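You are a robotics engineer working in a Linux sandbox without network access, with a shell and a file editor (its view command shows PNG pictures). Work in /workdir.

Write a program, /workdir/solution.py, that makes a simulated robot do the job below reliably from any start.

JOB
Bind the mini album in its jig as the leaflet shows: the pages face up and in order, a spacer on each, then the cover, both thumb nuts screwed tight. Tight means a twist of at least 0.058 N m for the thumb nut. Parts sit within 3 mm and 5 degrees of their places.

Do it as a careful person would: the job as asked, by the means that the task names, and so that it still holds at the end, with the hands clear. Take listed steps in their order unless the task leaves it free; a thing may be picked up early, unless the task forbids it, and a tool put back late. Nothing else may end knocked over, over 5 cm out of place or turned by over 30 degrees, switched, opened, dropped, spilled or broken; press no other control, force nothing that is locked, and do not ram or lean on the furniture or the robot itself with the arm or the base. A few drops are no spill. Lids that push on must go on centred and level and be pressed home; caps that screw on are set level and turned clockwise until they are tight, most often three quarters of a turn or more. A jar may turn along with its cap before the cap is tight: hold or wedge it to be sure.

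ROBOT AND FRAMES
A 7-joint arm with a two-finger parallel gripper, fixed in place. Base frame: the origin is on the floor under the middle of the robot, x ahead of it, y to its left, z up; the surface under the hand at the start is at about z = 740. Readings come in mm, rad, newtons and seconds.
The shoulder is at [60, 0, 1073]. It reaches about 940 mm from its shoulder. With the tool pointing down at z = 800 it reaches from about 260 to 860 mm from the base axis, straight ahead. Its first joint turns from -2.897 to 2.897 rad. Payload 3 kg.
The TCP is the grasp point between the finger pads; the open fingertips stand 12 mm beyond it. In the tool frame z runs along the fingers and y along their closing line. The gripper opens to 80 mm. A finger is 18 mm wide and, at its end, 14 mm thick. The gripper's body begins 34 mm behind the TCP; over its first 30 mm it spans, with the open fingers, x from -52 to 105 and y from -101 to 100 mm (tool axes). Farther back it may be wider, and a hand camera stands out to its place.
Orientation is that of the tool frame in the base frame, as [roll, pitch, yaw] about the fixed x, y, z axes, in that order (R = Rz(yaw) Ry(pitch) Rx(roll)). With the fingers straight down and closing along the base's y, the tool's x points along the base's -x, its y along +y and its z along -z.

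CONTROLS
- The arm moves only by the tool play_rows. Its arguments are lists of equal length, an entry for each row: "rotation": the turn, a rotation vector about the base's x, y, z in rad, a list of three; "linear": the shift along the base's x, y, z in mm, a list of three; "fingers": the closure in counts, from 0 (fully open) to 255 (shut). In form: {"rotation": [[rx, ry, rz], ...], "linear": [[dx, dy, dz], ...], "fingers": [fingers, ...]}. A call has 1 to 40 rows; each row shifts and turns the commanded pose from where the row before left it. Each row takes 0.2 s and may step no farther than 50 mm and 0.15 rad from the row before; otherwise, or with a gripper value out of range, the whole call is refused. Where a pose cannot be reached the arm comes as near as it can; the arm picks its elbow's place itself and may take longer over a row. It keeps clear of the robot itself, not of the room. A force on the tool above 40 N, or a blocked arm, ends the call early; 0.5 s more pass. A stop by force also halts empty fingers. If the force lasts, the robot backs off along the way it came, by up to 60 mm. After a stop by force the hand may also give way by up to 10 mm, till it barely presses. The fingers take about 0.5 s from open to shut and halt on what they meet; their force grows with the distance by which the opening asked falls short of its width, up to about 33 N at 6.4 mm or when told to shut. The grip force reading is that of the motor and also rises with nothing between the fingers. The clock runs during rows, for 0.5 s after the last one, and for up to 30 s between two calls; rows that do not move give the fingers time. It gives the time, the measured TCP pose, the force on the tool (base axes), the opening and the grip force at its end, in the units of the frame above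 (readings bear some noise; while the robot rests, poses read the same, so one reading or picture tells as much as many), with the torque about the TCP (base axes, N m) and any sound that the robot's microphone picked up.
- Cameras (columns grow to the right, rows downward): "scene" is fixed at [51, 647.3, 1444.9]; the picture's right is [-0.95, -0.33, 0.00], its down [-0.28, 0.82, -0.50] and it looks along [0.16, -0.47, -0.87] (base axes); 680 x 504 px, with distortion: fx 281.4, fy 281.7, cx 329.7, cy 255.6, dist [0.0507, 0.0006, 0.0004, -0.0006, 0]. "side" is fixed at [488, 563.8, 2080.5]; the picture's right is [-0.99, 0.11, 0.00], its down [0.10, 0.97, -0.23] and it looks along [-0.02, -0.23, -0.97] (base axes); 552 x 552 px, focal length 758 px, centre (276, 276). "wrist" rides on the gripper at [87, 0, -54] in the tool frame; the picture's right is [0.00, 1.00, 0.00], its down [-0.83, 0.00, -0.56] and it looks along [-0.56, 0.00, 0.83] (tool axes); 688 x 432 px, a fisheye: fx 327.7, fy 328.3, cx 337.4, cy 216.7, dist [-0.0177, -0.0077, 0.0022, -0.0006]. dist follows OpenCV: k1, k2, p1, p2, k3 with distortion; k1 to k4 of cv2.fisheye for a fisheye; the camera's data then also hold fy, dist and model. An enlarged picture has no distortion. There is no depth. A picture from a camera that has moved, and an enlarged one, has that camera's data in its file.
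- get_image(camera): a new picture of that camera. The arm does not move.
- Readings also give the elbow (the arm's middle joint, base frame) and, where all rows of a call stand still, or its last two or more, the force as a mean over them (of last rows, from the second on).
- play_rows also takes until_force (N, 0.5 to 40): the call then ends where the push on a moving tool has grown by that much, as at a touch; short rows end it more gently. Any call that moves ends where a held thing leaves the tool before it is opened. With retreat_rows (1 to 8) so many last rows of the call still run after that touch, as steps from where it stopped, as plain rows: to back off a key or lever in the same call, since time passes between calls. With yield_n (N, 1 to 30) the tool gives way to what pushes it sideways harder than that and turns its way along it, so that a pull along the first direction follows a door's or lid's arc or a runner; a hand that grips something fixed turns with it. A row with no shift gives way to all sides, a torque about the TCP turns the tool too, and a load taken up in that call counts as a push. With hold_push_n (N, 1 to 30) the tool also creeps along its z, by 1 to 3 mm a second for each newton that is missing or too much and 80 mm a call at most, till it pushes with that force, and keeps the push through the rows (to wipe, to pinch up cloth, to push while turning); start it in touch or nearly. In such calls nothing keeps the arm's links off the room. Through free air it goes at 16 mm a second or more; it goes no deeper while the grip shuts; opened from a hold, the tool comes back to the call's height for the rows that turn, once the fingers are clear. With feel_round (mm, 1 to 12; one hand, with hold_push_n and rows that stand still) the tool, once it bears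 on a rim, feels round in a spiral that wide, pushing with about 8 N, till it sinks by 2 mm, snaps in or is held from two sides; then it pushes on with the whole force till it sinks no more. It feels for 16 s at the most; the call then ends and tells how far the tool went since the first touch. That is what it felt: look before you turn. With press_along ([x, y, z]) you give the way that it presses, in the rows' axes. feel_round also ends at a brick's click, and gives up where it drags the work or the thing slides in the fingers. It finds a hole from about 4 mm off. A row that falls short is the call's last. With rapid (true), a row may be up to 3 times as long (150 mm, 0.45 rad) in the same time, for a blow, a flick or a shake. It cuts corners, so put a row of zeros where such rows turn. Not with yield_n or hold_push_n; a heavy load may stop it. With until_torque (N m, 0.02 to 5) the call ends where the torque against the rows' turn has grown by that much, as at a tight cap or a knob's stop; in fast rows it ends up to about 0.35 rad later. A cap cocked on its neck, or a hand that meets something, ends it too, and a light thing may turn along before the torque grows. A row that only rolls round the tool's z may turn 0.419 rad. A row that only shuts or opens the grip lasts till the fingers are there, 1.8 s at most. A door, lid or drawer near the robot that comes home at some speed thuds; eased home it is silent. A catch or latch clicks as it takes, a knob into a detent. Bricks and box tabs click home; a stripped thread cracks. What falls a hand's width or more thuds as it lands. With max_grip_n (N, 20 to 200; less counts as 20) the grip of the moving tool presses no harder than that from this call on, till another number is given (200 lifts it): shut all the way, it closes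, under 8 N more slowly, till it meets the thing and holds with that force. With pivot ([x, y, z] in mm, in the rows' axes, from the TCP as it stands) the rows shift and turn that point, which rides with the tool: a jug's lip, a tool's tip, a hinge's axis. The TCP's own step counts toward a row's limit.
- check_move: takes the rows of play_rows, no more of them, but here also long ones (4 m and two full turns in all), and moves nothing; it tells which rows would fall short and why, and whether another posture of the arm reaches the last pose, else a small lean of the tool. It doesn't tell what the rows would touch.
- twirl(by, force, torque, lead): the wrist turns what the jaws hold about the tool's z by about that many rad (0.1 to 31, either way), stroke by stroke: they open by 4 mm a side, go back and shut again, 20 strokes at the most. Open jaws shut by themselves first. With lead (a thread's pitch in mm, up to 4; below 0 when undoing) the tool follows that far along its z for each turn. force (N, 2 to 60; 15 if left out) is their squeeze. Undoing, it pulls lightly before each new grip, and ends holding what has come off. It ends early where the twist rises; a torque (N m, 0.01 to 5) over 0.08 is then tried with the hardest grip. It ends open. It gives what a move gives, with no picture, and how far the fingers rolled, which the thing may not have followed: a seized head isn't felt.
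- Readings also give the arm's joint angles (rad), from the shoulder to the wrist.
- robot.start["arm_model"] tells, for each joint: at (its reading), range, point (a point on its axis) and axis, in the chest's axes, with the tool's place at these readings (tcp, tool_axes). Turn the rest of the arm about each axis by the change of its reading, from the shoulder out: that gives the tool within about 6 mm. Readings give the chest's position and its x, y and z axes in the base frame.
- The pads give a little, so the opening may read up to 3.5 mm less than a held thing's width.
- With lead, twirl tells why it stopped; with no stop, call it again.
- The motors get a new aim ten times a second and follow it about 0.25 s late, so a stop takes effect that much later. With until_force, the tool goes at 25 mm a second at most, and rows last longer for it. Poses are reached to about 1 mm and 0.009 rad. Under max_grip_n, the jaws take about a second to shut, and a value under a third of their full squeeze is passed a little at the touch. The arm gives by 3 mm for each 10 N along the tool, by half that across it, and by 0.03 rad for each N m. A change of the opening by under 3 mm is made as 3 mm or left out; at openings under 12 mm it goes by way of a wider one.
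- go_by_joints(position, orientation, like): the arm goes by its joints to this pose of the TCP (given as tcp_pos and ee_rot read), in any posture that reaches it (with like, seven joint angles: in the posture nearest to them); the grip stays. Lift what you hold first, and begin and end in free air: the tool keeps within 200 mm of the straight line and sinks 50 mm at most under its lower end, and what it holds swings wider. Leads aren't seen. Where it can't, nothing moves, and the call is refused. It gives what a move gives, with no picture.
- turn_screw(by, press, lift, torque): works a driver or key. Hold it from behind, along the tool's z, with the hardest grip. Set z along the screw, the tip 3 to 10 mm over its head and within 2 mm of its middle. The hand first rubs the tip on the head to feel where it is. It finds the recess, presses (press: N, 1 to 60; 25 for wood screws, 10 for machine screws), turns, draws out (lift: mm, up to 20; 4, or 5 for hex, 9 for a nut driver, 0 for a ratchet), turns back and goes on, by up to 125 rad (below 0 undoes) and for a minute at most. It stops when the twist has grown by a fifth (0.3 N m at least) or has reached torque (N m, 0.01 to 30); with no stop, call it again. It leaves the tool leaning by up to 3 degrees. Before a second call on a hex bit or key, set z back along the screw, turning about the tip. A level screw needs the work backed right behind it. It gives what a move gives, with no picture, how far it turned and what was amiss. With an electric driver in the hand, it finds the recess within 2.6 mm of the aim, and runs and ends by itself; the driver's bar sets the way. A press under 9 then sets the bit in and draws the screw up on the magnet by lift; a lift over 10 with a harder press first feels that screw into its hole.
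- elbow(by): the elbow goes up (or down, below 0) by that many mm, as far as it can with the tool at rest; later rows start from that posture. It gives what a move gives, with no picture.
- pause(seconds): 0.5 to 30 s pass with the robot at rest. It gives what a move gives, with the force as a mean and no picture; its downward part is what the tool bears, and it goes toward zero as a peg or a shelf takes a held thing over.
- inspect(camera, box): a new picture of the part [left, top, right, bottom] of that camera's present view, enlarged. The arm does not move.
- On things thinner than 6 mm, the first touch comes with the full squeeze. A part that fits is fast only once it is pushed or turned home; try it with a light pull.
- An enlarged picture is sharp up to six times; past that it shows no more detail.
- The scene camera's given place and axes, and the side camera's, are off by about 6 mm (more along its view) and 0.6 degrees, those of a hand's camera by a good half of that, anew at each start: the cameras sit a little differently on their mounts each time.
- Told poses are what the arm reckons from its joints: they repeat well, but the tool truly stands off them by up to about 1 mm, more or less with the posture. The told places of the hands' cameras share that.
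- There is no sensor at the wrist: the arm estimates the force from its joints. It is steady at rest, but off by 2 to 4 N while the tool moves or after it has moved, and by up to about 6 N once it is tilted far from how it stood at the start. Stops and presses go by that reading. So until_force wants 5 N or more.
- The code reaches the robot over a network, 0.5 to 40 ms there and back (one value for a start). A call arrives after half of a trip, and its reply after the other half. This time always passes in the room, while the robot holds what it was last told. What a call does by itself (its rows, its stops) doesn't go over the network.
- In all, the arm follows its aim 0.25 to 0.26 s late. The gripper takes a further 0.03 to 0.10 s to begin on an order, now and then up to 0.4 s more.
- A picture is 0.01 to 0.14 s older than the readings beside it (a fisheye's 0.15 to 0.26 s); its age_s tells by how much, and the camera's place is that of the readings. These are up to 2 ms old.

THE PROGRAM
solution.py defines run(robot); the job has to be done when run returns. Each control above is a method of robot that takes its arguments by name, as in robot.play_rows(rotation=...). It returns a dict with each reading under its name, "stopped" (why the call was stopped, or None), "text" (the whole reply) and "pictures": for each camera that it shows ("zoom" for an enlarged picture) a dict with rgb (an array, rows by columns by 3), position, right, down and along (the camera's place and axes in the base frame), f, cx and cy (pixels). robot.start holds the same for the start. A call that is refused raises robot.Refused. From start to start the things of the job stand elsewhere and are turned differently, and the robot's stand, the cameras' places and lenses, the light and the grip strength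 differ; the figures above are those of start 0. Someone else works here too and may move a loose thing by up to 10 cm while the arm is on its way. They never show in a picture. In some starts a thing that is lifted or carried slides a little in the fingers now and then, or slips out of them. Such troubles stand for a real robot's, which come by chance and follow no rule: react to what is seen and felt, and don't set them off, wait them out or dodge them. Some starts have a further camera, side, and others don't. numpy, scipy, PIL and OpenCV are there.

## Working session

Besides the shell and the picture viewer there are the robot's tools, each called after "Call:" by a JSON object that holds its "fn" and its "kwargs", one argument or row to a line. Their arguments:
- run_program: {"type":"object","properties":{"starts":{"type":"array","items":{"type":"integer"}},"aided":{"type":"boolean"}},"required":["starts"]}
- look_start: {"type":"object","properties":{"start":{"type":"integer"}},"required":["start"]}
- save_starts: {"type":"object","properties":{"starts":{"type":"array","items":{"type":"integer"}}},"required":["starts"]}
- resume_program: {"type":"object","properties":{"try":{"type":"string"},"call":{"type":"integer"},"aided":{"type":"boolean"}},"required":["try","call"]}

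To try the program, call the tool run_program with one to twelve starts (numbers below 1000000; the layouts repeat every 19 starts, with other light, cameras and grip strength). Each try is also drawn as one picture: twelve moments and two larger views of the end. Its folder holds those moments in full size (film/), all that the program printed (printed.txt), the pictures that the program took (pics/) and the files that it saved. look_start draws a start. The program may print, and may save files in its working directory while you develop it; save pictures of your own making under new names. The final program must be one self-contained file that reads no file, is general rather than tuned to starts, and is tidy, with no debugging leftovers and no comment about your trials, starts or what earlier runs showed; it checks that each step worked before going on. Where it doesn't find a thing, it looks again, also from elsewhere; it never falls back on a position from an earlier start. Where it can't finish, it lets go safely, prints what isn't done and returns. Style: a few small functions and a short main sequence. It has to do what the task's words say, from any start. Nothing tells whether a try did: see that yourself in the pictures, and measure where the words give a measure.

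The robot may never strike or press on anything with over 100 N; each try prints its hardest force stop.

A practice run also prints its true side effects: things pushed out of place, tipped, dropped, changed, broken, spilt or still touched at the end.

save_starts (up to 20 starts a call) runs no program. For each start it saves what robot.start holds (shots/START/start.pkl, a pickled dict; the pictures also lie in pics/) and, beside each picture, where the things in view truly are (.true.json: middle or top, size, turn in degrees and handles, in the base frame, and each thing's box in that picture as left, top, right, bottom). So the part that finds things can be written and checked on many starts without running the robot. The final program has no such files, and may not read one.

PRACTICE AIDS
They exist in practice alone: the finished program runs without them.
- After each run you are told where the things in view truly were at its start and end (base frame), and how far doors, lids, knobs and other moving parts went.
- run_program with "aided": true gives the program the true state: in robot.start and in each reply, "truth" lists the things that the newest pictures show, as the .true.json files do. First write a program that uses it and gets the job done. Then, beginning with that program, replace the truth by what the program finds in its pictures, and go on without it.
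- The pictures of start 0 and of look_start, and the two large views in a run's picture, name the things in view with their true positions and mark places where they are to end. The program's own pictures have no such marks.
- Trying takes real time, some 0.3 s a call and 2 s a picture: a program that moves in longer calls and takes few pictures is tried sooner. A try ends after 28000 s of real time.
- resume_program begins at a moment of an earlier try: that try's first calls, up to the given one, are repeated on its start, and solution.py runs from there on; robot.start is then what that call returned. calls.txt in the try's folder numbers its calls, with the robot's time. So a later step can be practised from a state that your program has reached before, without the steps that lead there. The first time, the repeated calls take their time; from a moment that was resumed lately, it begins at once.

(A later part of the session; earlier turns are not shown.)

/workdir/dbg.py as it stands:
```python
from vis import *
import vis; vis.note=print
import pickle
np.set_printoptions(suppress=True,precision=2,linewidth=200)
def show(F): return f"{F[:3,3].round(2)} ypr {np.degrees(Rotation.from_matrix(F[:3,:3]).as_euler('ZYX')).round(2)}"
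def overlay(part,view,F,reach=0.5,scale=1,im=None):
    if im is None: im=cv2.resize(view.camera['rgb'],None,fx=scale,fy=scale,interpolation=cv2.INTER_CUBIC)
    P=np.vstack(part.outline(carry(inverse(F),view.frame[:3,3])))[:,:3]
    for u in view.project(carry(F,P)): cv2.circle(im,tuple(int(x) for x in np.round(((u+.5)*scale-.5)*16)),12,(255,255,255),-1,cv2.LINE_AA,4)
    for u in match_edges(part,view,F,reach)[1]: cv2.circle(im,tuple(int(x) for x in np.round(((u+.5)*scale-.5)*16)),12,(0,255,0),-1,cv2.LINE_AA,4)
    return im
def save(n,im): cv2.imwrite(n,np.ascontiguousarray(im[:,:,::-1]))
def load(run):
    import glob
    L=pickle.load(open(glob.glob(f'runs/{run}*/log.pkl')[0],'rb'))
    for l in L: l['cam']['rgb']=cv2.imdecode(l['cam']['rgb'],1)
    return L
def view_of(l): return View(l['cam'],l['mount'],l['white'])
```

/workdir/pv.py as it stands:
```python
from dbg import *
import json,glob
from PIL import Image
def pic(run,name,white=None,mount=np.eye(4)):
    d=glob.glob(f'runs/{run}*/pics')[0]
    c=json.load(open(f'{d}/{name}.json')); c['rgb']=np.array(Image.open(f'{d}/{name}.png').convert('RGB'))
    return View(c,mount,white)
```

```bash
cd /workdir && cat vis.py
```

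```text
"""Binds the mini album: five pages with a spacer on each, the cover, and two thumb nuts screwed tight.

Parts are found by their colour and outline in the wrist camera, which is first calibrated on the album back.
Poses are 4 x 4 matrices in the base frame, in mm.
"""
from collections import namedtuple
from contextlib import contextmanager, suppress
from dataclasses import dataclass
from functools import partial
from itertools import combinations
from operator import itemgetter

import cv2
import numpy as np
from scipy.ndimage import gaussian_filter1d, label
from scipy.optimize import least_squares
from scipy.spatial.transform import Rotation

UP = np.array([0.0, 0.0, 1.0])
TABLE = 740
REST_TOP, BACK_TOP = TABLE + 12, TABLE + 19
# The posts and the jig's pins, measured from the middle of the album back's top face.
POST_X, POST_Y, POST_TOP, THREAD_FOOT, PIN_TOP, PITCH = 45, 21, 41, 32, 7, 0.8


# ---- Geometry ----

def pose(position=(0, 0, 0), turn=(0, 0, 0)):
    """A 4 x 4 pose from a position and a rotation vector."""
    matrix = np.eye(4)
    matrix[:3, :3] = Rotation.from_rotvec(turn).as_matrix()
    matrix[:3, 3] = position
    return matrix


def level(position, yaw):
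    return pose(position, yaw * UP)


def nudged(frame, change):
    return frame @ pose(change[:3], change[3:])


def lifted(frame, by):
    return pose(by * UP) @ frame


def carry(frame, points):
    return np.asarray(points, float) @ frame[:3, :3].T + frame[:3, 3]


def yaw_of(frame):
    return np.arctan2(frame[1, 0], frame[0, 0])


def tilt_of(frame):
    return np.arccos(min(1.0, abs(frame[2, 2])))


inverse = np.linalg.inv
HALF_TURN = pose(turn=np.pi * UP)
QUARTER_TURN = pose(turn=np.pi / 2 * UP)


def grid(xs, ys, z=0.0):
    return np.dstack(np.broadcast_arrays(*np.meshgrid(xs, ys), z))


def block(xs, ys, zs, step):
    """Points that fill a box, given by its spans along x, y and z."""
    ticks = [np.linspace(low, high, int(np.ceil((high - low) / step)) + 1) for low, high in (xs, ys, zs)]
    return np.stack(np.meshgrid(*ticks), -1).reshape(-1, 3)


# ---- The shapes and colours of the parts ----

def box_edge(left, right, low, high, step=2.0, corner=4.0):
    """Points along a rectangle's straight sides: rows of x, y and the outward normal."""
    xs, ys = np.arange(left + corner, right - corner, step), np.arange(low + corner, high - corner, step / 2)
    xs, ys = xs + (left + right - xs[0] - xs[-1]) / 2, ys + (low + high - ys[0] - ys[-1]) / 2
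    return [np.array([(x, low, 0, -1) for x in xs]), np.array([(x, high, 0, 1) for x in xs]),
            np.array([(left, y, -1, 0) for y in ys]), np.array([(right, y, 1, 0) for y in ys])]


def ring_edge(x, y, radius, count=24):
    angles = np.arange(count) * 2 * np.pi / count
    normals = np.c_[np.cos(angles), np.sin(angles)]
    return [np.c_[(x, y) + radius * normals, normals]]


def inward(edges):
    return [edge * (1, 1, -1, -1) for edge in edges]


def flat_outline(edges, wall, eye):
    """Rows of x, y, z and the outward normal. Where a wall faces the eye, its colour ends at its foot."""
    return [np.insert(edge, 2, -wall * (((eye[:2] - edge[:, :2]) * edge[:, 2:]).sum(1) > 0), 1) for edge in edges]


def posts_outline(eye):
    """The flanks and tapered ends of the posts' threads, in the album back's frame."""
    steps, outline = np.linspace(-3, 3, 49), []
    for x in (-POST_X, POST_X):
        angles = np.arctan2(POST_Y - eye[1], x - eye[0]) + np.clip(steps, -1, 1) * np.pi / 2
        normals = np.c_[np.cos(angles), np.sin(angles)]
        points = np.c_[(x, POST_Y) + 2.5 * normals, POST_TOP - 1.2 - 3 * np.maximum(abs(steps) - 1, 0)]
        hidden = (((eye - points) * np.insert(normals, 2, 1 / 1.7, 1)).sum(1) < 0) & (abs(steps) < 1)
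        outline.append(np.c_[points + hidden[:, None] * np.insert(-normals, 2, 1.7, 1), normals])
    return outline


def nut_outline(wall, eye):
    """The foot of the nut's wall on the near side and its chamfered top on the far side."""
    (ring,) = flat_outline(ring_edge(0, 0, 9, 48), wall, eye)
    slope = np.insert(ring[:, 3:], 2, 1, 1)
    hidden = ((eye - ring[:, :3]) * slope).sum(1) < 0
    ring[hidden, :3] += slope[hidden] * (-1.5, -1.5, 1.5)
    return [ring]


Part = namedtuple("Part", "name colour length width thickness outline cards")


def board(name, colour, thickness, cards=(), width=58, wall=0):
    """A flat part. Its frame lies in the middle of its top face, with y toward the holes."""
    edges = box_edge(-70, 70, -width / 2, width / 2)
    for card in cards:
        edges += inward(box_edge(*card))
    if cards:
        edges += inward(ring_edge(-POST_X, POST_Y, 3.4) + ring_edge(POST_X, POST_Y, 3.4))
    return Part(name, colour, 140, width, thickness, partial(flat_outline, edges, wall), cards)


CARDS = [(-63, -23, -23.2, 8), (23, 63.2, -23.2, 8)]
# Colours are given as log R/G and log B/G. Brass that mirrors the lamp turns a pale yellow.
BRASS, GLARING_BRASS = (0.19, -0.70), (-0.03, -0.3)
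HEART = board("heart page", (0.71, 0.07), 2, CARDS)
STAR = board("star page", (0.14, -0.76), 2, CARDS)
LEAF = board("leaf page", (-0.36, -0.25), 2, CARDS)
BUTTERFLY = board("butterfly page", (-0.40, 0.39), 2, CARDS)
FLOWER = board("flower page", (0.30, 0.19), 2, CARDS)
COVER = board("album cover", (0.27, 0.45), 3, [(-40, 40.5, -22.4, 5)])
BACK = board("album back", (0.28, 0.46), 3)
SPACER = board("spacer strip", (0.12, -0.21), 4, width=16, wall=4)
NUT = Part("thumb nut", BRASS, 18, 18, 10.5, partial(nut_outline, 10.5), ())
POSTS = Part("posts", BRASS, 0, 0, 0, posts_outline, ())
COMPASS = ring_edge(0, 0, 1)[0][:, 2:]
NUT_RIMS = np.vstack([np.insert(radius * COMPASS, 2, z, 1) for radius, z in ((9, -6), (9, 4.5), (7.5, 6))])


# ---- Seeing ----

class View:
    """A picture with its camera model. `mount` corrects the camera's told place."""

    def __init__(self, camera, mount=np.eye(4), white=None):
        self.camera, self.mount = camera, mount
        self.told = pose(camera["position"])
        self.told[:3, :3] = np.column_stack([camera["right"], camera["down"], camera["along"]])
        self.rgb = cv2.GaussianBlur(camera["rgb"].astype(np.float32), (0, 0), 0.7) + 8
        pixels = self.rgb[::4, ::4].reshape(-1, 3)
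        pale = pixels[(pixels.min(1) > 0.65 * pixels.max(1)) & (pixels.max(1) < 258)]
        self.white = np.median(pale[pale.sum(1) >= np.percentile(pale.sum(1), 60)], 0) if white is None else white

    @property
    def frame(self):
        return self.told @ self.mount

    def project(self, points):
        camera = self.camera
        x, y, z = np.moveaxis(carry(inverse(self.frame), points), -1, 0)
        k = camera.get("dist", np.zeros(5))
        if camera.get("model") == "fisheye":
            radius = np.hypot(x, y) + 1e-9
            angle = np.minimum(np.arctan2(radius, z), 1.5)
            scale = angle * np.polyval([*k[3::-1], 1], angle ** 2) / radius
            u, v = x * scale, y * scale
        else:
            u, v = np.clip(np.array([x, y]) / np.maximum(z, 1), -2, 2)
            r2 = u * u + v * v
            scale = np.polyval([k[4], k[1], k[0], 1], r2) + 2 * k[2] * v + 2 * k[3] * u
            u, v = u * scale + k[3] * r2, v * scale + k[2] * r2
        return np.stack([camera["cx"] + camera["f"] * u, camera["cy"] + camera.get("fy", camera["f"]) * v], -1) - 0.5

    def sample(self, pixels):
        """White-balanced colours at a 2-D array of pixel positions; white outside the picture."""
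        colours = cv2.remap(self.rgb, np.float32(pixels), None, cv2.INTER_LINEAR, borderValue=self.white.tolist())
        return (colours / self.white).astype(np.float32)

    def plan(self, centre, reach, step):
        """The level plane through `centre` as seen from above: its points and their colours."""
        ticks = np.arange(-reach, reach + step, step)
        points = centre + grid(ticks, ticks)
        return points, self.sample(self.project(points))


def chroma(colours):
    """log R/G + i log B/G, which is near zero on the bare table."""
    logs = np.log(colours)
    return logs[..., 0] - logs[..., 1] + 1j * (logs[..., 2] - logs[..., 1])


def likeness(colours, colour):
    """How much each colour has this hue and saturation, from 0 to 1."""
    ratio = chroma(colours) / complex(*colour)
    strength = np.clip((abs(ratio) - 0.35) / 0.35, 0, 1) * np.clip((2.0 - abs(ratio)) / 0.5, 0, 1)
    return (strength * np.exp(-(np.angle(ratio) / 0.3) ** 4)).astype(np.float32)


def match_edges(part, view, frame, reach):
    """Looks across each edge of the part, `reach` mm to both sides, for where its colour ends."""
    edges = part.outline(carry(inverse(frame), view.frame[:3, 3]))
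    points, normals = np.vstack(edges)[:, :3], np.insert(np.vstack(edges)[:, 3:], 2, 0, 1)
    pixels = view.project(carry(frame, points))
    along = view.project(carry(frame, points + 0.1 * np.cross(UP, normals))) - pixels
    outward = view.project(carry(frame, points + 0.1 * normals)) - pixels
    across = along[:, ::-1] * (1, -1) / (np.linalg.norm(along, axis=1, keepdims=True) + 1e-9)
    per_mm = 10 * (across * outward).sum(1)
    across *= np.sign(per_mm)[:, None]
    span = np.maximum(reach * abs(per_mm), 2.0)
    offsets = np.arange(-np.ceil(span.max()) - 3, np.ceil(span.max()) + 3.1, 0.5)
    colours = view.sample(pixels[:, None] + offsets[:, None] * across[:, None])
    for strip in np.split(colours, np.cumsum([len(edge) for edge in edges[:-1]])):
        strip[:] = gaussian_filter1d(strip, 0.7, axis=0)
    like = likeness(colours, part.colour)
    ending = np.clip(np.roll(like, 4, 1) - np.roll(like, -4, 1), 0, 1) * (abs(offsets) <= span[:, None])
    glint = 0.9 * (part.colour == BRASS) * colours.mean(2, keepdims=True)
    score = ending * np.linalg.norm(np.gradient(colours - glint, axis=1), axis=2)
    best = np.clip(score.argmax(1), 1, len(offsets) - 2)
    rows = np.arange(len(best))
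    before, peak, after = (score[rows, best + k] for k in (-1, 0, 1))
    shift = offsets[best] + 0.25 * (after - before) / np.maximum(2 * peak - before - after, 1e-9)
    pixels += shift[:, None] * across
    inside = ((pixels > 4) & (pixels < np.array(view.rgb.shape[1::-1]) - 5)).all(1)
    found = inside & (ending[rows, best] > 0.35) & (before > 0) & (after > 0)
    weights = np.concatenate([np.full(len(edge), 1 / len(edge) / len(edges)) for edge in edges])
    return points[found], pixels[found], across[found], weights[found]


def misfit(view, frame, matches, limit=1e3):
    """How many pixels each matched edge lies off the model; errors beyond `limit` count little more."""
    points, pixels, across, _ = matches
    return limit * np.arctan(((view.project(carry(frame, points)) - pixels) * across).sum(1) / limit)


# How far a fit may stray from its guess: along x, y and z in mm, and about them in rad.
LYING = np.array([3, 3, 3, 0.002, 0.002, 0.1])
LOOSE = np.array([3, 3, 3, 0.05, 0.05, 0.1])
FALLEN = np.array([10, 10, 15, 0.3, 0.3, 0.2])
SHIFTED = np.array([1, 1, 1, 1e-5, 1e-5, 0.02])
STANDING = np.array([3, 3, 0.3, 1e-5, 1e-5, 0.02])
# On the stack a spacer's wall is in shade and a nut's wall mirrors the cover, so their top faces are matched.
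STACKED = np.array([1, 1, 3, 0.05, 0.01, 0.005])
TOPS = {SPACER.name: (SPACER._replace(outline=lambda eye: SPACER.outline(eye)[1:]), STACKED * (1, 1, 1, 0.01, 1, 1)),
        NUT.name: (NUT._replace(outline=partial(nut_outline, 0)), STACKED * (1, 0.02, 1, 0.01, 0.1, 1))}
NARROW, WIDE = (2, 1.2, 0.8, 0.5), (8, 4, 2.5, 1.5, 0.8, 0.5)


def fit(part, view, guess, slack=LYING, reaches=(4, 2.5, 1.5, 0.8, 0.5)):
    """The part's pose that best explains the view, and the share of its edges that are seen there."""
    change = np.zeros(6)
    for reach in reaches:
        matches = match_edges(part, view, nudged(guess, change), reach)
        change = least_squares(lambda c: np.r_[misfit(view, nudged(guess, c), matches, 1.5 * reach), c / slack],
                               change, x_scale=[1, 1, 1, 0.01, 0.01, 0.01], max_nfev=15).x
    frame = nudged(guess, change)
    return frame, matches[3] @ (abs(misfit(view, frame, matches)) < 1.2)


def fit_aslant(part, view, guess, level_fit):
    """A part that has fallen may lean on something; that is believed where it explains the view clearly better."""
    tilts = [(0, 0, 0), (0, 0.2, 0), (0, -0.2, 0)] + [(0.4, 0, 0), (-0.4, 0, 0)] * (part is not SPACER)
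    slack = FALLEN * (1, 1, 1, 0.1 if part is SPACER else 1, 1, 1)
    best = max((fit(part, view, guess @ pose(turn=tilt), slack, WIDE) for tilt in tilts), key=lambda result: result[1])
    lowest = guess[2, 3] - 3 if guess[2, 3] > BACK_TOP else TABLE - 2
    return best if best[1] > level_fit[1] + 0.08 and best[0][2, 3] > lowest else level_fit


def match_album(view, guess):
    """The edges of the album back and of its posts."""
    back = fit(BACK, view, guess, reaches=(10, 6, 4, 2, 1))[0]
    posts = fit(POSTS, view, back, reaches=(3, 2, 1))[0]
    matches = match_edges(BACK, view, back, 0.5), match_edges(POSTS, view, posts, 0.5)
    return [np.concatenate(pair) for pair in zip(*matches)]


def calibrate(views, album):
    """The wrist camera's mounting error and the album back's pose, from several views of the back."""
    matches = [match_album(view, album) for view in views]

    def errors(x):
        for view in views:
            view.mount = pose(x[:3], x[3:6])
        misfits = [misfit(view, nudged(album, x[6:]), edges, 3) for view, edges in zip(views, matches)]
        return np.concatenate([*misfits, x[8:11] / (0.05, 0.0004, 0.0004)])

    best = least_squares(errors, np.zeros(12), x_scale=[1, 1, 1, 0.01, 0.01, 0.01] * 2).x
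    return pose(best[:3], best[3:6]), nudged(album, best[6:])


def beyond(part, x, y):
    """How far these points of the part's frame lie outside its outline."""
    return np.hypot(x, y) - 9 if part is NUT else np.maximum(abs(x) - part.length / 2, abs(y) - part.width / 2)


def stencil(part, yaw, step):
    """A filter that gives 1 where the part's colour fills the part's shape and nothing around it."""
    ticks = np.arange(-1, 1.001, 1 / np.ceil((np.hypot(part.length, part.width) / 2 + 8) / step))
    ticks = ticks * (len(ticks) // 2) * step
    spot = (ticks[None] + 1j * ticks[:, None]) * np.exp(-1j * yaw)
    x, y = spot.real, spot.imag
    outside = beyond(part, x, y)
    for left, right, low, high in part.cards:
        outside[(x > left) & (x < right) & (y > low) & (y < high)] = 3
    own, other = outside < 0, (outside > 1) & (outside < 7)
    return (own / own.sum() - other / other.sum()).astype(np.float32)


def search(part, view, centre, reach, step=2.0, count=1):
    """The best places for the part, lying level at the height of `centre`: (score, pose), best first."""
    points, colours = view.plan(centre, reach, step)
    like = likeness(colours, part.colour)
    if part is NUT:
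        like = np.maximum(like, likeness(colours, GLARING_BRASS) * (colours[..., 1] > 0.9))
    yaws = [0.0] if part is NUT else np.radians(np.arange(0, 360 if part.cards else 180, 4))
    stencils = (stencil(part, yaw, step) for yaw in yaws)
    scores = np.array([cv2.filter2D(like, -1, shape, borderType=cv2.BORDER_CONSTANT) for shape in stencils])
    best, found = scores.max(0), []
    for _ in range(count):
        row, column = np.unravel_index(best.argmax(), best.shape)
        place = level(points[row, column], yaws[scores[:, row, column].argmax()])
        found.append((best[row, column], place))
        x, y, _ = np.moveaxis(carry(inverse(place), points), -1, 0)
        best[(abs(x) < part.length * 0.7) & (abs(y) < part.width * 0.7)] = -1
    return found


def hole_places(part, frame):
    return carry(frame, [(x, 0 if part is SPACER else POST_Y, 0) for x in (-POST_X, POST_X)])


def apart(one, other):
    """How far two poses of a spacer lie apart at its holes."""
    return np.linalg.norm(hole_places(SPACER, one) - hole_places(SPACER, other), axis=1).max()


def spine_likeness(view, part, frame):
    """How much of the line between the holes has the part's colour."""
    line = np.linspace(*hole_places(part, frame), 60)[None, 8:-8]
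    return likeness(view.sample(view.project(line)), part.colour).mean()


def has_holes(view, frame):
    """Tells a spacer from a rail of the same wood."""
    spots = view.sample(view.project(carry(frame, grid((-9, 0, 9), [0], -1) + [[(-POST_X, 0, 0)], [(POST_X, 0, 0)]])))
    return np.linalg.norm(np.log(spots[:, ::2] / spots[:, 1:2]), axis=2).min() > 0.3


def by_holes(view, centre, reach):
    """Level spacers, found by their pairs of dark holes. Unlike the outline, these show on a pile, too."""
    points, colours = view.plan(centre, reach, 1)
    shade, eye = colours.mean(2), view.frame[:3, 3]
    ring = cv2.circle(np.zeros((13, 13), np.uint8), (6, 6), 6, 1)
    labels, count = label(cv2.erode(shade * (likeness(colours, SPACER.colour) > 0.5), ring) > 1.15 * shade)
    face = grid((-66, -56, -34, -22, -11, 0, 11, 22, 34, 56, 66), (-5, 0, 5))
    for one, other in combinations([points[labels == k + 1].mean(0) for k in range(count)], 2):
        x, y, _ = other - one
        frame = level(eye + ((one + other) / 2 - eye) * 2 * POST_X / np.hypot(x, y), np.arctan2(y, x))
        wood = likeness(view.sample(view.project(carry(frame, face))), SPACER.colour)
        if abs(frame[2, 3] - centre[2]) < 15 and wood.min() > 0.5:
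            yield frame


def aligned(frame, model):
    """A spacer's pose, turned end for end if that brings its y nearer to the model's."""
    return frame if frame[:3, 1] @ model[:3, 1] > 0 else frame @ HALF_TURN


def fit_close(part, view, guess):
    """The part's pose in a view from close by, or None. A spacer's holes overrule an outline that they do not fit,
    and a nut that has tipped over or mirrors the lamp is known by its colour alone."""
    frame, share = fit(part, view, guess, STANDING if part is NUT else LOOSE, WIDE)
    if part is NUT and share < 0.3:
        score, spot = search(NUT, view, frame[:3, 3], 30, 1)[0]
        spot = level(spot[:3, 3], yaw_of(frame))
        frame, share = fit(NUT, view, spot, STANDING, WIDE)
        if share < 0.3 and score > 0.6:
            note("close thumb nut 0.0", show(spot))  #D
            return spot
    note("close", part.name, round(share, 2), show(frame))  #D
    if part is SPACER:
        pairs = [aligned(pair, guess) for pair in by_holes(view, guess[:3, 3], 70)]
        pair = min(pairs, key=partial(apart, guess), default=None)
        if pair is not None: note("  holes", round(apart(pair, guess), 1), round(apart(pair, frame), 1), show(pair))  #D
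        if pair is not None and apart(pair, guess) < 8:
            if share < 0.55 or tilt_of(frame) < 0.08 and apart(pair, frame) > 3:
                note("  BY HOLES")  #D
                return pair
    return frame if share >= (0.3 if part is NUT else 0.55) else None


def brass_patch(view, place):
    """The pixels of the largest patch of brass near this place."""
    points, colours = view.plan(place, 25, 0.25)
    labels, _ = label(cv2.medianBlur(likeness(colours, BRASS), 5) > 0.5)
    return view.project(points[labels == np.bincount(labels[labels > 0], minlength=2)[1:].argmax() + 1])


def extents(pixels):
    return (pixels @ COMPASS.T).max(0)


def hole_evidence(view, middle):
    """Above 0 where the face of the nut that the view shows has, or lacks, a dark hole as this pose foretells."""
    sight = carry(inverse(middle), view.frame[:3, 3])
    facing = sight[2] / np.linalg.norm(sight)
    rings = [np.insert(radius * COMPASS, 2, np.copysign(6, facing), 1) for radius in (1.2, 5.5)]
    hole, face = np.median(view.sample(view.project(carry(middle, rings))).mean(2), 1)
    return facing * np.clip(hole / face - 0.7, -0.3, 0.3)


def lie_of_nut(views, spot):
    """How a nut near this spot lies: the pose under it, with x toward its closed face if it is on its side,
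    and its quarter turns from upright. The pose is None if no nut is there."""
    patches = [brass_patch(view, lifted(spot, 7)[:3, 3]) for view in views]
    if min(map(len, patches)) < 1500:
        return None, 0
    seen, rated = np.ravel([extents(patch) + 1 for patch in patches]), []

    def errors(x, tipped):
        rims = carry(spot @ level(x[:3], x[3]) @ tipped, NUT_RIMS)
        return np.r_[np.ravel([extents(view.project(rims)) for view in views]) - seen, 3 * x[2]]

    for quarters, yaw in [(0, 0), (2, 0), *((1, k * np.pi / 4) for k in range(8))]:
        tipped = pose((0, 0, 9 if quarters == 1 else 6), (0, quarters * np.pi / 2, 0))
        best = least_squares(errors, (0, 0, 0, yaw), loss="soft_l1", args=(tipped,))
        foot = spot @ level(best.x[:3], best.x[3] * (quarters == 1))
        evidence = sum(hole_evidence(view, foot @ tipped) for view in views)
        note("   lie", quarters, np.round(best.x, 2), round(np.mean(abs(best.fun)), 2), round(evidence, 2))  #D
        rated.append((np.mean(abs(best.fun)) - 3 * evidence, foot, quarters))
    return min(rated, key=itemgetter(0))[1:]


def clutter(view, part, frame):
    """Points on the table round the part; where it is not bare, at the height of a page on its rest."""
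    points, colours = view.plan(lifted(frame, -part.thickness / 2)[:3, 3], 130, 3)
    x, y, _ = np.moveaxis(carry(inverse(frame), points), -1, 0)
    points[..., 2] = np.where((abs(chroma(colours)) > 0.15) & (beyond(part, x, y) > 7), BACK_TOP, TABLE)
    return points.reshape(-1, 3)


def leaflet_points(views, album):
    """Points on and behind the leaning leaflet, from its parallax between two views side by side."""
    ground = grid(np.arange(-800, 800, 2), np.arange(60, 760, 2))
    greys = [np.uint8(np.clip(160 * view.sample(view.project(carry(album, ground))).mean(2), 0, 255)) for view in views]
    matcher = cv2.StereoBM_create(64, 11)
    matcher.setTextureThreshold(900)
    matcher.setUniquenessRatio(25)
    matcher.setSpeckleWindowSize(150)
    matcher.setSpeckleRange(8)
    shift = matcher.compute(*greys) / 8
    eye, other = (carry(inverse(album), view.frame[:3, 3]) for view in views)
    cloud = (ground + (eye - ground) * (shift / (shift + np.linalg.norm(eye - other)))[..., None])[shift > 5][::10]
    if len(cloud) < 300:
        return np.zeros((0, 3))

    def sheet(x):
        return pose((0, x[0], 0), x[1] * UP) @ pose(turn=(x[2], 0, 0))

    best = least_squares(lambda x: carry(inverse(sheet(x)), cloud)[:, 2], (np.median(cloud[:, 1]), 0, np.pi / 2),
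                         loss="cauchy", f_scale=5, x_scale=(100, 1, 1)).x
    along, _, off = carry(inverse(sheet(best)), cloud).T
    left, right = np.percentile(along[abs(off) < 6], (1, 99))
    note("leaflet", best.round(2), round(left), round(right))  #D
    layers = [grid(np.linspace(left - 5, right + 5, 50), np.arange(-20, 300, 8), z) for z in range(3, -120, -28)]
    return carry(album @ sheet(best), layers).reshape(-1, 3)
```

```bash
cd /workdir && ls runs | tail -20 && cat dev.py && cat mkres2.py && cat solution.py | head -50 && sed -n 350,380p runs/074_start269/calls.txt | cut -c1-260
```

```text
072_start258
073_start248
073_start249
073_start251
073_start252
073_start258
074_start259
074_start260
074_start261
074_start262
074_start263
074_start264
074_start265
074_start266
074_start267
074_start268
074_start269
074_start270
075_start265
076_start269


import pickle
LOG, TAG = [], [""]
np.set_printoptions(suppress=True, precision=2, linewidth=200, legacy="1.25")
def show(F): return f"{F[:3,3].round(2)} ypr {np.degrees(Rotation.from_matrix(F[:3,:3]).as_euler('ZYX')).round(2)}"
NOTES, JOINTS = [], []
def note(*a): NOTES.append(f"[{len(LOG)-1}] " + " ".join(str(x) for x in a))
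def dump():
    np.savetxt("joints.txt", np.array(JOINTS), fmt="%7.2f")
    open("notes.txt", "w").write("\n".join(NOTES) + "\n")
    for l in LOG:
        l["cam"] = dict(l["cam"]); l["cam"]["rgb"] = cv2.imencode(".png", l["cam"]["rgb"])[1]
    pickle.dump(LOG, open("log.pkl", "wb"))
def recheck(arm, bench):
    for x in (-POST_X, POST_X):
        standing, _ = look_on_posts(arm, bench, NUT, x)
        grip = standing @ holds(NUT, standing)[0][1]
        arm.travel(lifted(grip, 20), bench.album); arm.open(opening_for(NUT)); arm.move(grip, step=3); arm.shut(200)
        ok = arm.twirl(2, 0.1)
        note("RECHECK", x, ok, arm.reading.get("fingers rolled"))
        arm.open(opening_for(NUT))
    arm.move(lifted(arm.aim, 60), step=12)
# python mkres2.py RUN_startN HEIGHT 'code' -> main_r.py ; state is rebuilt from the run's pictures
from pv import *
import sys,base64,zlib,os
exec(open('arm.py').read()); exec(open('main.py').read()); note=lambda *a:None; vis.note=note
def state(run):
    d=glob.glob(f'runs/{run}*/pics')[0]
    if os.path.exists(d+'/../state.pkl'): return pickle.load(open(d+'/../state.pkl','rb'))
    names=[os.path.basename(f)[:-4] for f in sorted(glob.glob(d+'/*.png')) if not os.path.basename(f).startswith('000')]
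    v=pic(run,names[0]); w=v.white
    s,g=search(BACK,v,np.r_[v.frame[:2,3],BACK_TOP],300,3)[0]; f,_=fit(BACK,v,g)
    album=facing_away(level([*f[:2,3],BACK_TOP],yaw_of(f)))
    pair=[pic(run,n,w) for n in names[1:3]]; views=[pic(run,n,w) for n in names[3:9]]
    mount,album=calibrate(views,album); album,_=fit(POSTS,views[-1],album,SHIFTED,NARROW)
    for p in pair: p.mount=mount
    st=dict(white=w,mount=mount,album=album,leaflet=leaflet_points(pair,album).astype(np.float16))
    pickle.dump(st,open(d+'/../state.pkl','wb')); return st
if __name__=='__main__':
    st=state(sys.argv[1])
    open('main_r.py','w').write(open('main.py').read()+f'''
import base64, zlib
STATE = pickle.loads(zlib.decompress(base64.b64decode({base64.b64encode(zlib.compress(pickle.dumps(st)))!r})))
def run(robot):
    arm = Arm(robot)
    arm.mount, arm.white = STATE["mount"], STATE["white"]
    bench = Bench(STATE["album"], STATE["leaflet"].astype(float), {sys.argv[2]})
    try:
        {sys.argv[3]}
    except Unfinished as t:
        print(t)
    finally:
        dump()
''')
    print(show(st['album']))
import numpy as np
def run(robot):
    def tell(r):
        print(r["tcp_pos"],r["force"],r["moment"],r["width"],r.get("fingers rolled"),r["text"].split("\n")[-1][:200])
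        p=robot.inspect(camera="wrist",box=[184,70,494,420])
        print([(t["name"],t.get("middle"),t.get("turn")) for t in p["truth"] if t["name"] in ("album back","thumb nut","album cover")])
    tell(robot.start)
    tell(robot.twirl(by=20,lead=0.8,torque=0.11))
    tell(robot.twirl(by=2,lead=0.8,torque=0.11))
350 851.3 s play_rows
351 851.4 s inspect
352 852.8 s play_rows
353 858.2 s play_rows
354 860.7 s play_rows
355 862.7 s play_rows
356 866.4 s play_rows
357 866.4 s inspect
358 867.7 s play_rows
359 869.6 s play_rows
360 870.6 s play_rows
361 936.7 s twirl
362 1002.0 s twirl
363 1048.4 s twirl
364 1050.4 s twirl
365 1051.3 s play_rows
366 1052.3 s play_rows
367 1055.4 s play_rows
368 1056.7 s play_rows
369 1056.8 s inspect
370 1060.6 s play_rows
371 1062.0 s play_rows
372 1064.5 s play_rows
373 1067.0 s play_rows
374 1077.3 s twirl
375 1088.0 s twirl
376 1088.9 s play_rows
377 1090.0 s play_rows
378 1094.0 s play_rows
379 1095.3 s play_rows
380 1095.3 s inspect
```

```bash
cd /workdir && for r in $(ls -d runs/071_* | head -6); do echo $r; grep -h "twirl\|on tip" $r/notes.txt | cut -c1-200; done; cat runs/076_start269/printed.txt; ls runs/074_start269 runs/074_start269/pics | tail -30
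```

```text
runs/071_start228
runs/071_start229
runs/071_start230
runs/071_start231
runs/071_start232
runs/071_start233
[260.3, 547.6, 814.5] [0.6, -2.3, -0.9] [0.28, -0.05, 0.07] 27.2 18.85 strokes: 7
[('album cover', None, None), ('thumb nut', None, None), ('thumb nut', None, None), ('album back', None, None)]
[260.4, 548.4, 816.2] [-1.6, -2.2, -0.7] [0.24, -0.16, 0.13] 0.0 3.91 stopped: the grip shut on nothing
[('album cover', None, None), ('thumb nut', None, None), ('thumb nut', None, None), ('album back', None, None)]
[260.4, 548.4, 816.2] [-1.7, -2.3, -0.6] [0.25, -0.18, 0.14] 0.0 0.0 stopped: the jaws are shut, and hold nothing
[('album cover', None, None), ('thumb nut', None, None), ('thumb nut', None, None), ('album back', None, None)]
352_zoom.json
352_zoom.png
354_wrist.json
354_wrist.png
357_zoom.json
357_zoom.png
368_zoom.json
368_zoom.png
371_zoom.json
371_zoom.png
373_zoom.json
373_zoom.png
379_zoom.json
379_zoom.png
393_zoom.json
393_zoom.png
395_wrist.json
395_wrist.png
397_wrist.json
397_wrist.png
400_zoom.json
400_zoom.png
406_zoom.json
406_zoom.png
421_zoom.json
421_zoom.png
432_zoom.json
432_zoom.png
444_zoom.json
444_zoom.png
```

```bash
cd /workdir && grep -l twirl runs/*/notes.txt | tail -40 | tr '\n' ' '; echo; for f in $(grep -l twirl runs/*/notes.txt | tail -8); do echo $f; grep -h "twirl\|on tip" $f | cut -c1-200; done
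```

```text
runs/046_start216/notes.txt runs/046_start217/notes.txt runs/046_start218/notes.txt runs/046_start219/notes.txt runs/046_start220/notes.txt runs/046_start221/notes.txt runs/046_start222/notes.txt runs/050_start224/notes.txt runs/050_start225/notes.txt runs/050_start231/notes.txt runs/051_start209/notes.txt runs/051_start210/notes.txt runs/051_start211/notes.txt runs/051_start213/notes.txt runs/051_start214/notes.txt runs/051_start215/notes.txt runs/051_start216/notes.txt runs/051_start217/notes.txt runs/052_start210/notes.txt runs/052_start211/notes.txt runs/052_start214/notes.txt runs/052_start218/notes.txt runs/052_start219/notes.txt runs/052_start221/notes.txt runs/052_start222/notes.txt runs/053_start211/notes.txt runs/053_start219/notes.txt runs/053_start220/notes.txt runs/053_start223/notes.txt runs/053_start226/notes.txt runs/053_start227/notes.txt runs/054_start211/notes.txt runs/054_start214/notes.txt runs/054_start215/notes.txt runs/054_start216/notes.txt runs/073_start248/notes.txt runs/073_start249/notes.txt runs/073_start251/notes.txt runs/073_start252/notes.txt runs/073_start258/notes.txt 
runs/054_start214/notes.txt
[96] on tip [0.1 0.2 0.1] [0.4, -1.1, 0.5] [0. 0.]
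[96] twirl 0.11 None 19.548 [435.8, 411.2, 812.9] [-0.4, 0.2, 0.3] 27.0 2.068 
[96] twirl 0.11 None 18.85 [436.2, 409.6, 810.5] [0.1, 0.5, 0.3] 27.9 2.075 
[96] twirl 0.11 the twist at the wrist rose to the torque asked for 0.733 [436.7, 409.7, 810.5] [-0.8, -0.7, 0.3] 27.9 -0.89 
[96] twirl 0.11 the twist at the wrist rose to the torque asked for 0.035 [436.6, 409.7, 810.6] [0.8, 1.1, 0.0] 27.9 -0.819 
[108] on tip [-0.4  0.3  2.4] [-1.0, -0.8, 5.0] [0. 0.]
[108] on tip [ 0.1 -0.1  2.5] [-1.2, -1.4, 5.4] [-0.3  0.3]
[108] on tip [0.5 0.1 2.3] [-0.7, 0.0, 5.5] [ 0.1 -0.6]
[108] on tip [0.3 0.5 2.2] [-1.0, -2.1, 4.3] [0.5 0.6]
[108] on tip [ 0.6 -0.1  2.3] [-1.7, -0.5, 5.8] [-0.9 -0.2]
[108] on tip [ 0.4 -0.2 -0. ] [1.6, -0.1, 0.1] [ 0.8 -0.5]
[108] twirl 0.11 None 19.722 [499.6, 346.7, 812.7] [-0.4, -1.1, 0.8] 27.0 2.068 
[108] twirl 0.11 None 18.85 [500.0, 346.5, 812.4] [-1.3, -1.4, 0.1] 27.9 2.079 
[108] twirl 0.11 the twist at the wrist rose to the torque asked for 0.733 [499.7, 346.6, 812.1] [0.1, -0.2, 1.2] 27.9 -0.702 
[108] twirl 0.11 the twist at the wrist rose to the torque asked for 0.035 [499.4, 346.2, 812.0] [-1.0, -0.2, 0.0] 27.9 -0.607 
[109] twirl 0.11 the twist at the wrist rose to the torque asked for 0.035 [436.3, 411.5, 809.5] [0.0, -1.0, 1.0] 27.0 1.799 
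[109] twirl 0.11 the twist at the wrist rose to the torque asked for 0.017 [436.4, 410.4, 809.4] [0.5, -0.7, 1.0] 27.9 1.864 
runs/054_start215/notes.txt
[99] on tip [ 0.1 -0.2  0.1] [-0.7, 0.9, 0.4] [0. 0.]
[99] twirl 0.11 None 19.897 [339.3, -436.0, 810.9] [-0.7, 0.5, -0.3] 27.9 1.918 
[99] twirl 0.11 the twist at the wrist rose to the torque asked for 17.698 [340.1, -436.8, 807.7] [-0.3, 2.0, 0.9] 27.9 0.581 
[99] twirl 0.11 the twist at the wrist rose to the torque asked for 0.035 [340.1, -436.9, 807.7] [-0.2, -0.5, 1.0] 27.9 0.618 
[112] on tip [0.1 0.5 0.3] [0.2, -0.6, 1.1] [0. 0.]
[112] twirl 0.11 None 20.001 [276.5, -500.4, 810.0] [-0.4, -0.4, 0.1] 27.9 1.857 
[112] twirl 0.11 the twist at the wrist rose to the torque asked for 18.012 [277.0, -500.0, 806.4] [0.4, 0.9, 0.3] 27.0 0.757 
[112] twirl 0.11 the twist at the wrist rose to the torque asked for 0.035 [276.3, -500.4, 806.5] [-0.8, 2.0, 2.4] 28.1 0.82 
[113] twirl 0.11 the twist at the wrist rose to the torque asked for 0.471 [340.3, -436.8, 807.9] [-0.3, 0.2, -0.3] 27.9 0.634 
[113] twirl 0.11 the twist at the wrist rose to the torque asked for 0.035 [339.9, -436.8, 807.9] [-0.1, 0.9, 0.8] 27.9 0.67 
[114] twirl 0.11 the twist at the wrist rose to the torque asked for 0.035 [276.1, -500.6, 808.9] [0.3, 1.1, 0.8] 28.1 0.913 
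[114] twirl 0.11 the twist at the wrist rose to the torque asked for 0.035 [275.4, -500.8, 808.9] [-0.3, -0.2, -0.8] 28.1 1.011 
runs/054_start216/notes.txt
[99] on tip [-0.1  0.2  0.1] [-0.5, 1.0, 1.4] [0. 0.]
[99] twirl 0.11 None 19.548 [436.2, 411.0, 811.8] [0.7, 1.1, 0.4] 28.0 2.075 
[99] twirl 0.11 the twist at the wrist rose to the torque asked for 18.012 [436.2, 410.3, 808.4] [0.4, 0.6, 1.2] 28.1 0.997 
[99] twirl 0.11 the twist at the wrist rose to the torque asked for 0.035 [436.3, 410.6, 808.3] [0.3, 1.0, 1.1] 28.1 1.115 
[111] on tip [-0.1 -0.2  0.3] [0.1, 1.3, 1.3] [0. 0.]
[111] twirl 0.11 None 19.722 [499.8, 346.9, 811.9] [0.0, -0.2, 1.4] 28.0 2.077 
[111] twirl 0.11 the twist at the wrist rose to the torque asked for 18.012 [500.1, 346.8, 810.7] [-1.3, -0.5, 1.9] 27.8 1.127 
[111] twirl 0.11 the twist at the wrist rose to the torque asked for 0.035 [500.0, 347.0, 810.7] [-2.5, 0.4, 1.2] 27.8 1.227 
[112] twirl 0.11 the twist at the wrist rose to the torque asked for 0.593 [436.7, 410.8, 808.8] [-0.9, 1.1, 0.1] 28.1 1.152 
[112] twirl 0.11 the twist at the wrist rose to the torque asked for 0.035 [437.1, 410.7, 808.8] [-0.8, 0.3, 1.1] 28.1 1.232 
[113] twirl 0.11 the twist at the wrist rose to the torque asked for 0.035 [499.6, 347.0, 809.5] [-1.3, 0.0, 1.3] 27.8 1.553 
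[113] twirl 0.11 the twist at the wrist rose to the torque asked for 0.035 [499.4, 347.3, 809.5] [-0.6, 0.6, 1.4] 28.0 1.6 
runs/073_start248/notes.txt
[95] on tip [-0.3  0.1  0.4] [-2.0, 0.4, 1.3] [0. 0.]
[95] twirl 0.11 None 19.722 [576.6, 338.9, 810.4] [-0.7, 0.4, -0.7] 27.9 2.065 
[95] twirl 0.11 the twist at the wrist rose to the torque asked for 18.012 [578.2, 339.8, 807.0] [-1.1, 0.1, 0.1] 27.9 0.665 
[95] twirl 0.11 the twist at the wrist rose to the torque asked for 0.646 [578.0, 339.7, 806.9] [-1.2, -0.9, -0.1] 27.9 1.285 
[104] on tip [-0.7 -0.   0. ] [-1.7, -0.4, -0.9] [0. 0.]
[104] twirl 0.11 None 19.897 [640.6, 276.5, 811.8] [-1.8, -0.4, -1.9] 27.9 2.075 
[104] twirl 0.11 the twist at the wrist rose to the torque asked for 18.012 [640.8, 275.4, 810.7] [-1.9, -1.1, -1.7] 27.9 1.192 
[104] twirl 0.11 the twist at the wrist rose to the torque asked for 0.035 [640.8, 275.8, 810.6] [-1.8, -0.4, -1.6] 27.9 1.237 
[105] twirl 0.11 the twist at the wrist rose to the torque asked for 0.035 [577.3, 340.1, 808.4] [-1.5, -0.3, -0.5] 27.9 1.388 
[105] twirl 0.11 the twist at the wrist rose to the torque asked for 0.035 [577.3, 340.1, 808.4] [0.0, -0.2, -1.5] 27.9 1.461 
runs/073_start249/notes.txt
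[110] on tip [ 0.1 -0.  -0.2] [-1.3, 0.5, -0.4] [0. 0.]
[110] twirl 0.11 None 19.722 [507.9, 338.9, 811.5] [-0.4, 0.6, -0.8] 26.9 2.073 
[110] twirl 0.11 the twist at the wrist rose to the torque asked for 17.558 [507.9, 339.1, 810.1] [0.2, 0.8, -0.9] 28.1 0.714 
[110] twirl 0.11 the twist at the wrist rose to the torque asked for 0.035 [507.8, 339.2, 810.1] [-1.4, 0.1, -0.6] 28.1 0.948 
[114] on tip [-0.1  0.1  0.4] [-0.4, 0.8, -1.7] [0. 0.]
[114] twirl 0.11 None 19.897 [571.5, 274.9, 811.5] [-1.6, 2.2, -1.0] 26.9 2.084 
[114] twirl 0.11 the twist at the wrist rose to the torque asked for 18.134 [570.8, 275.1, 809.0] [-1.3, 1.2, -0.6] 28.1 1.117 
[114] twirl 0.11 the twist at the wrist rose to the torque asked for 0.035 [571.1, 274.7, 809.1] [-0.3, 0.7, -1.0] 28.1 1.168 
[115] twirl 0.11 the twist at the wrist rose to the torque asked for 0.209 [507.3, 339.3, 809.0] [-1.5, 1.6, 0.0] 28.1 1.864 
[115] twirl 0.11 the twist at the wrist rose to the torque asked for 0.035 [507.5, 339.2, 809.1] [0.0, 0.6, 1.1] 28.1 1.044 
[116] twirl 0.11 the twist at the wrist rose to the torque asked for 0.035 [571.4, 274.6, 809.3] [-1.6, 1.6, -1.2] 28.1 1.281 
[116] twirl 0.11 the twist at the wrist rose to the torque asked for 0.035 [571.2, 275.0, 809.3] [-1.7, 0.1, 0.4] 28.1 1.346 
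runs/073_start251/notes.txt
[90] on tip [-0.6  0.5  0.4] [-0.2, 0.1, 1.3] [0. 0.]
[90] twirl 0.11 None 16.581 [506.9, 339.2, 811.5] [-0.5, 0.6, 0.1] 28.2 2.07 
[90] twirl 0.11 None 18.85 [507.5, 340.7, 807.5] [-1.0, 0.3, -0.3] 28.2 2.079 
[90] twirl 0.11 the twist at the wrist rose to the torque asked for 2.793 [506.8, 339.8, 807.7] [-1.5, 0.9, -0.1] 27.8 1.592 
[90] twirl 0.11 the twist at the wrist rose to the torque asked for 0.035 [507.1, 339.8, 807.6] [-0.7, -0.1, -0.8] 28.2 1.745 
[94] on tip [ 0.3 -0.1 -0.2] [0.3, 0.0, 1.2] [0. 0.]
[94] twirl 0.11 None 19.897 [570.5, 276.0, 809.6] [-0.9, 0.0, 0.3] 27.2 2.066 
[94] twirl 0.11 None 18.85 [569.5, 275.6, 807.9] [-1.7, 0.3, -1.2] 28.2 2.07 
[94] twirl 0.11 the twist at the wrist rose to the torque asked for 0.192 [569.6, 275.9, 807.9] [-1.3, 1.2, 0.7] 28.2 -0.209 
[94] twirl 0.11 the twist at the wrist rose to the torque asked for 0.035 [569.8, 275.9, 807.9] [-0.7, 0.8, -0.3] 28.2 -0.141 
[95] twirl 0.11 the twist at the wrist rose to the torque asked for 0.035 [507.1, 339.8, 808.7] [-0.5, -0.5, 0.9] 28.2 1.494 
[95] twirl 0.11 the twist at the wrist rose to the torque asked for 0.035 [507.2, 339.6, 808.8] [-1.4, 0.3, 0.6] 28.2 1.557 
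runs/073_start252/notes.txt
[92] on tip [-0.  -0.4 -0.1] [-1.0, -1.4, 3.9] [0. 0.]
[92] twirl 0.11 None 19.548 [436.7, 411.1, 810.7] [1.8, 0.9, 3.7] 28.1 2.075 
[92] twirl 0.11 None 18.85 [436.3, 410.8, 809.1] [-0.5, -0.6, 2.9] 28.1 2.073 
[92] twirl 0.11 the twist at the wrist rose to the torque asked for 0.035 [436.2, 410.9, 809.0] [1.9, 0.9, 3.4] 28.1 -0.538 
[92] twirl 0.11 the twist at the wrist rose to the torque asked for 0.035 [436.5, 410.8, 809.0] [2.1, 0.4, 4.1] 28.1 -0.461 
[96] on tip [0.1 0.2 0.3] [2.4, 0.3, 5.2] [0. 0.]
[96] twirl 0.11 None 19.722 [499.9, 346.8, 812.5] [0.7, 1.3, 4.2] 28.2 2.072 
[96] twirl 0.11 None 18.85 [499.9, 347.5, 811.9] [0.3, -1.4, 1.5] 28.1 2.079 
[96] twirl 0.11 the twist at the wrist rose to the torque asked for 0.209 [499.9, 347.8, 812.2] [-0.8, -0.2, 1.7] 27.9 -0.36 
[96] twirl 0.11 the twist at the wrist rose to the torque asked for 0.035 [500.0, 347.8, 812.2] [1.2, -0.8, 1.8] 27.9 -0.344 
[97] twirl 0.11 the twist at the wrist rose to the torque asked for 0.035 [436.0, 411.8, 808.3] [2.2, 2.0, 3.6] 28.1 1.642 
[97] twirl 0.11 the twist at the wrist rose to the torque asked for 0.035 [435.9, 411.9, 808.3] [0.7, 0.6, 3.6] 28.1 1.724 
runs/073_start258/notes.txt
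[93] on tip [-0.2  0.5  0.7] [1.5, 3.8, 2.6] [0. 0.]
[93] twirl 0.11 None 20.001 [547.8, -168.2, 812.1] [-0.5, 1.2, 0.6] 27.8 2.03 
[93] twirl 0.11 the twist at the wrist rose to the torque asked for 17.558 [548.6, -168.1, 810.9] [-1.1, 1.9, 1.3] 27.8 0.391 
[93] twirl 0.11 the twist at the wrist rose to the torque asked for 0.035 [548.8, -168.1, 810.9] [1.0, 2.6, 2.4] 27.8 0.492 
[97] on tip [0.3 0.1 4. ] [-0.8, 0.4, 11.6] [0. 0.]
[97] on tip [0.  0.3 0.1] [0.1, 1.6, 2.1] [-0.3  0.3]
[97] twirl 0.11 None 20.001 [548.4, -258.6, 812.0] [1.1, 1.1, 0.1] 27.8 1.852 
[97] twirl 0.11 the twist at the wrist rose to the torque asked for 18.186 [548.6, -258.3, 811.7] [1.0, 0.8, 0.3] 27.8 0.864 
[97] twirl 0.11 the twist at the wrist rose to the torque asked for 0.035 [548.8, -258.1, 811.7] [1.0, 2.1, 0.6] 27.8 0.946 
[98] twirl 0.11 the twist at the wrist rose to the torque asked for 0.663 [548.7, -168.7, 808.3] [0.6, 1.0, -0.3] 28.0 0.831 
[98] twirl 0.11 the twist at the wrist rose to the torque asked for 0.035 [549.0, -168.5, 808.4] [1.5, 0.9, -0.2] 28.0 0.937 
[99] twirl 0.11 the twist at the wrist rose to the torque asked for 0.471 [548.4, -258.9, 808.3] [0.9, 1.0, 1.4] 28.0 0.394 
[99] twirl 0.11 the twist at the wrist rose to the torque asked for 0.035 [548.8, -259.0, 808.5] [0.3, 1.2, 0.7] 28.0 0.559 
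[100] twirl 0.11 the twist at the wrist rose to the torque asked for 0.401 [548.3, -168.5, 808.9] [-1.2, 0.6, 0.1] 28.0 1.442 
[100] twirl 0.11 the twist at the wrist rose to the torque asked for 0.035 [548.5, -168.5, 808.7] [0.1, 1.8, 3.1] 28.0 1.494 
[101] twirl 0.11 the twist at the wrist rose to the torque asked for 0.035 [548.4, -259.2, 808.2] [-1.4, 1.9, 0.4] 28.0 1.019 
[101] twirl 0.11 the twist at the wrist rose to the torque asked for 0.035 [548.3, -258.8, 808.0] [0.5, 2.0, 0.4] 28.0 1.073 
```

```bash
cd /workdir && sed -n '300,460p' runs/074_start269/calls.txt | grep -v play_rows | tr '\n' ';'; cat runs/074_start269/printed.txt; ls runs/074_start269; cat mp.py; cat pv.py
```

```text
302 602.7 s inspect;308 611.6 s inspect;310 614.3 s get_image;312 621.5 s inspect;323 652.5 s inspect;325 656.1 s inspect;327 657.7 s inspect;333 670.1 s inspect;337 740.3 s twirl;338 806.8 s twirl;339 826.4 s twirl;340 836.7 s twirl;345 842.9 s inspect;347 845.3 s get_image;349 847.4 s get_image;351 851.4 s inspect;357 866.4 s inspect;361 936.7 s twirl;362 1002.0 s twirl;363 1048.4 s twirl;364 1050.4 s twirl;369 1056.8 s inspect;374 1077.3 s twirl;375 1088.0 s twirl;380 1095.3 s inspect;385 1120.7 s twirl;386 1131.9 s twirl;391 1139.0 s inspect;The thumb nut slipped out of the fingers; looking for it.
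calls.txt
film
film.png
pics
printed.txt
solution.py
import sys,glob,cv2,numpy as np
run=sys.argv[1]; d=glob.glob(f'runs/{run}*/pics')[0]; ims=[]
for n in sys.argv[2:]:
    i=cv2.imread(glob.glob(f'{d}/{n}_*.png')[0])
    c=np.zeros((432,688,3),np.uint8); s=min(432/i.shape[0],688/i.shape[1]); i=cv2.resize(i,None,fx=s,fy=s,interpolation=cv2.INTER_AREA); c[:i.shape[0],:i.shape[1]]=i
    cv2.putText(c,n,(4,16),0,.6,(0,255,255),1,cv2.LINE_AA); ims.append(c)
while len(ims)%2: ims.append(ims[0]*0)
cv2.imwrite('v/a.png',np.vstack([np.hstack(ims[i:i+2]) for i in range(0,len(ims),2)]))
from dbg import *
import json,glob
from PIL import Image
def pic(run,name,white=None,mount=np.eye(4)):
    d=glob.glob(f'runs/{run}*/pics')[0]
    c=json.load(open(f'{d}/{name}.json')); c['rgb']=np.array(Image.open(f'{d}/{name}.png').convert('RGB'))
    return View(c,mount,white)
```

```bash
cd /workdir && python mp.py 074_start269 393 421 432 444
```

```text
(no output)
```

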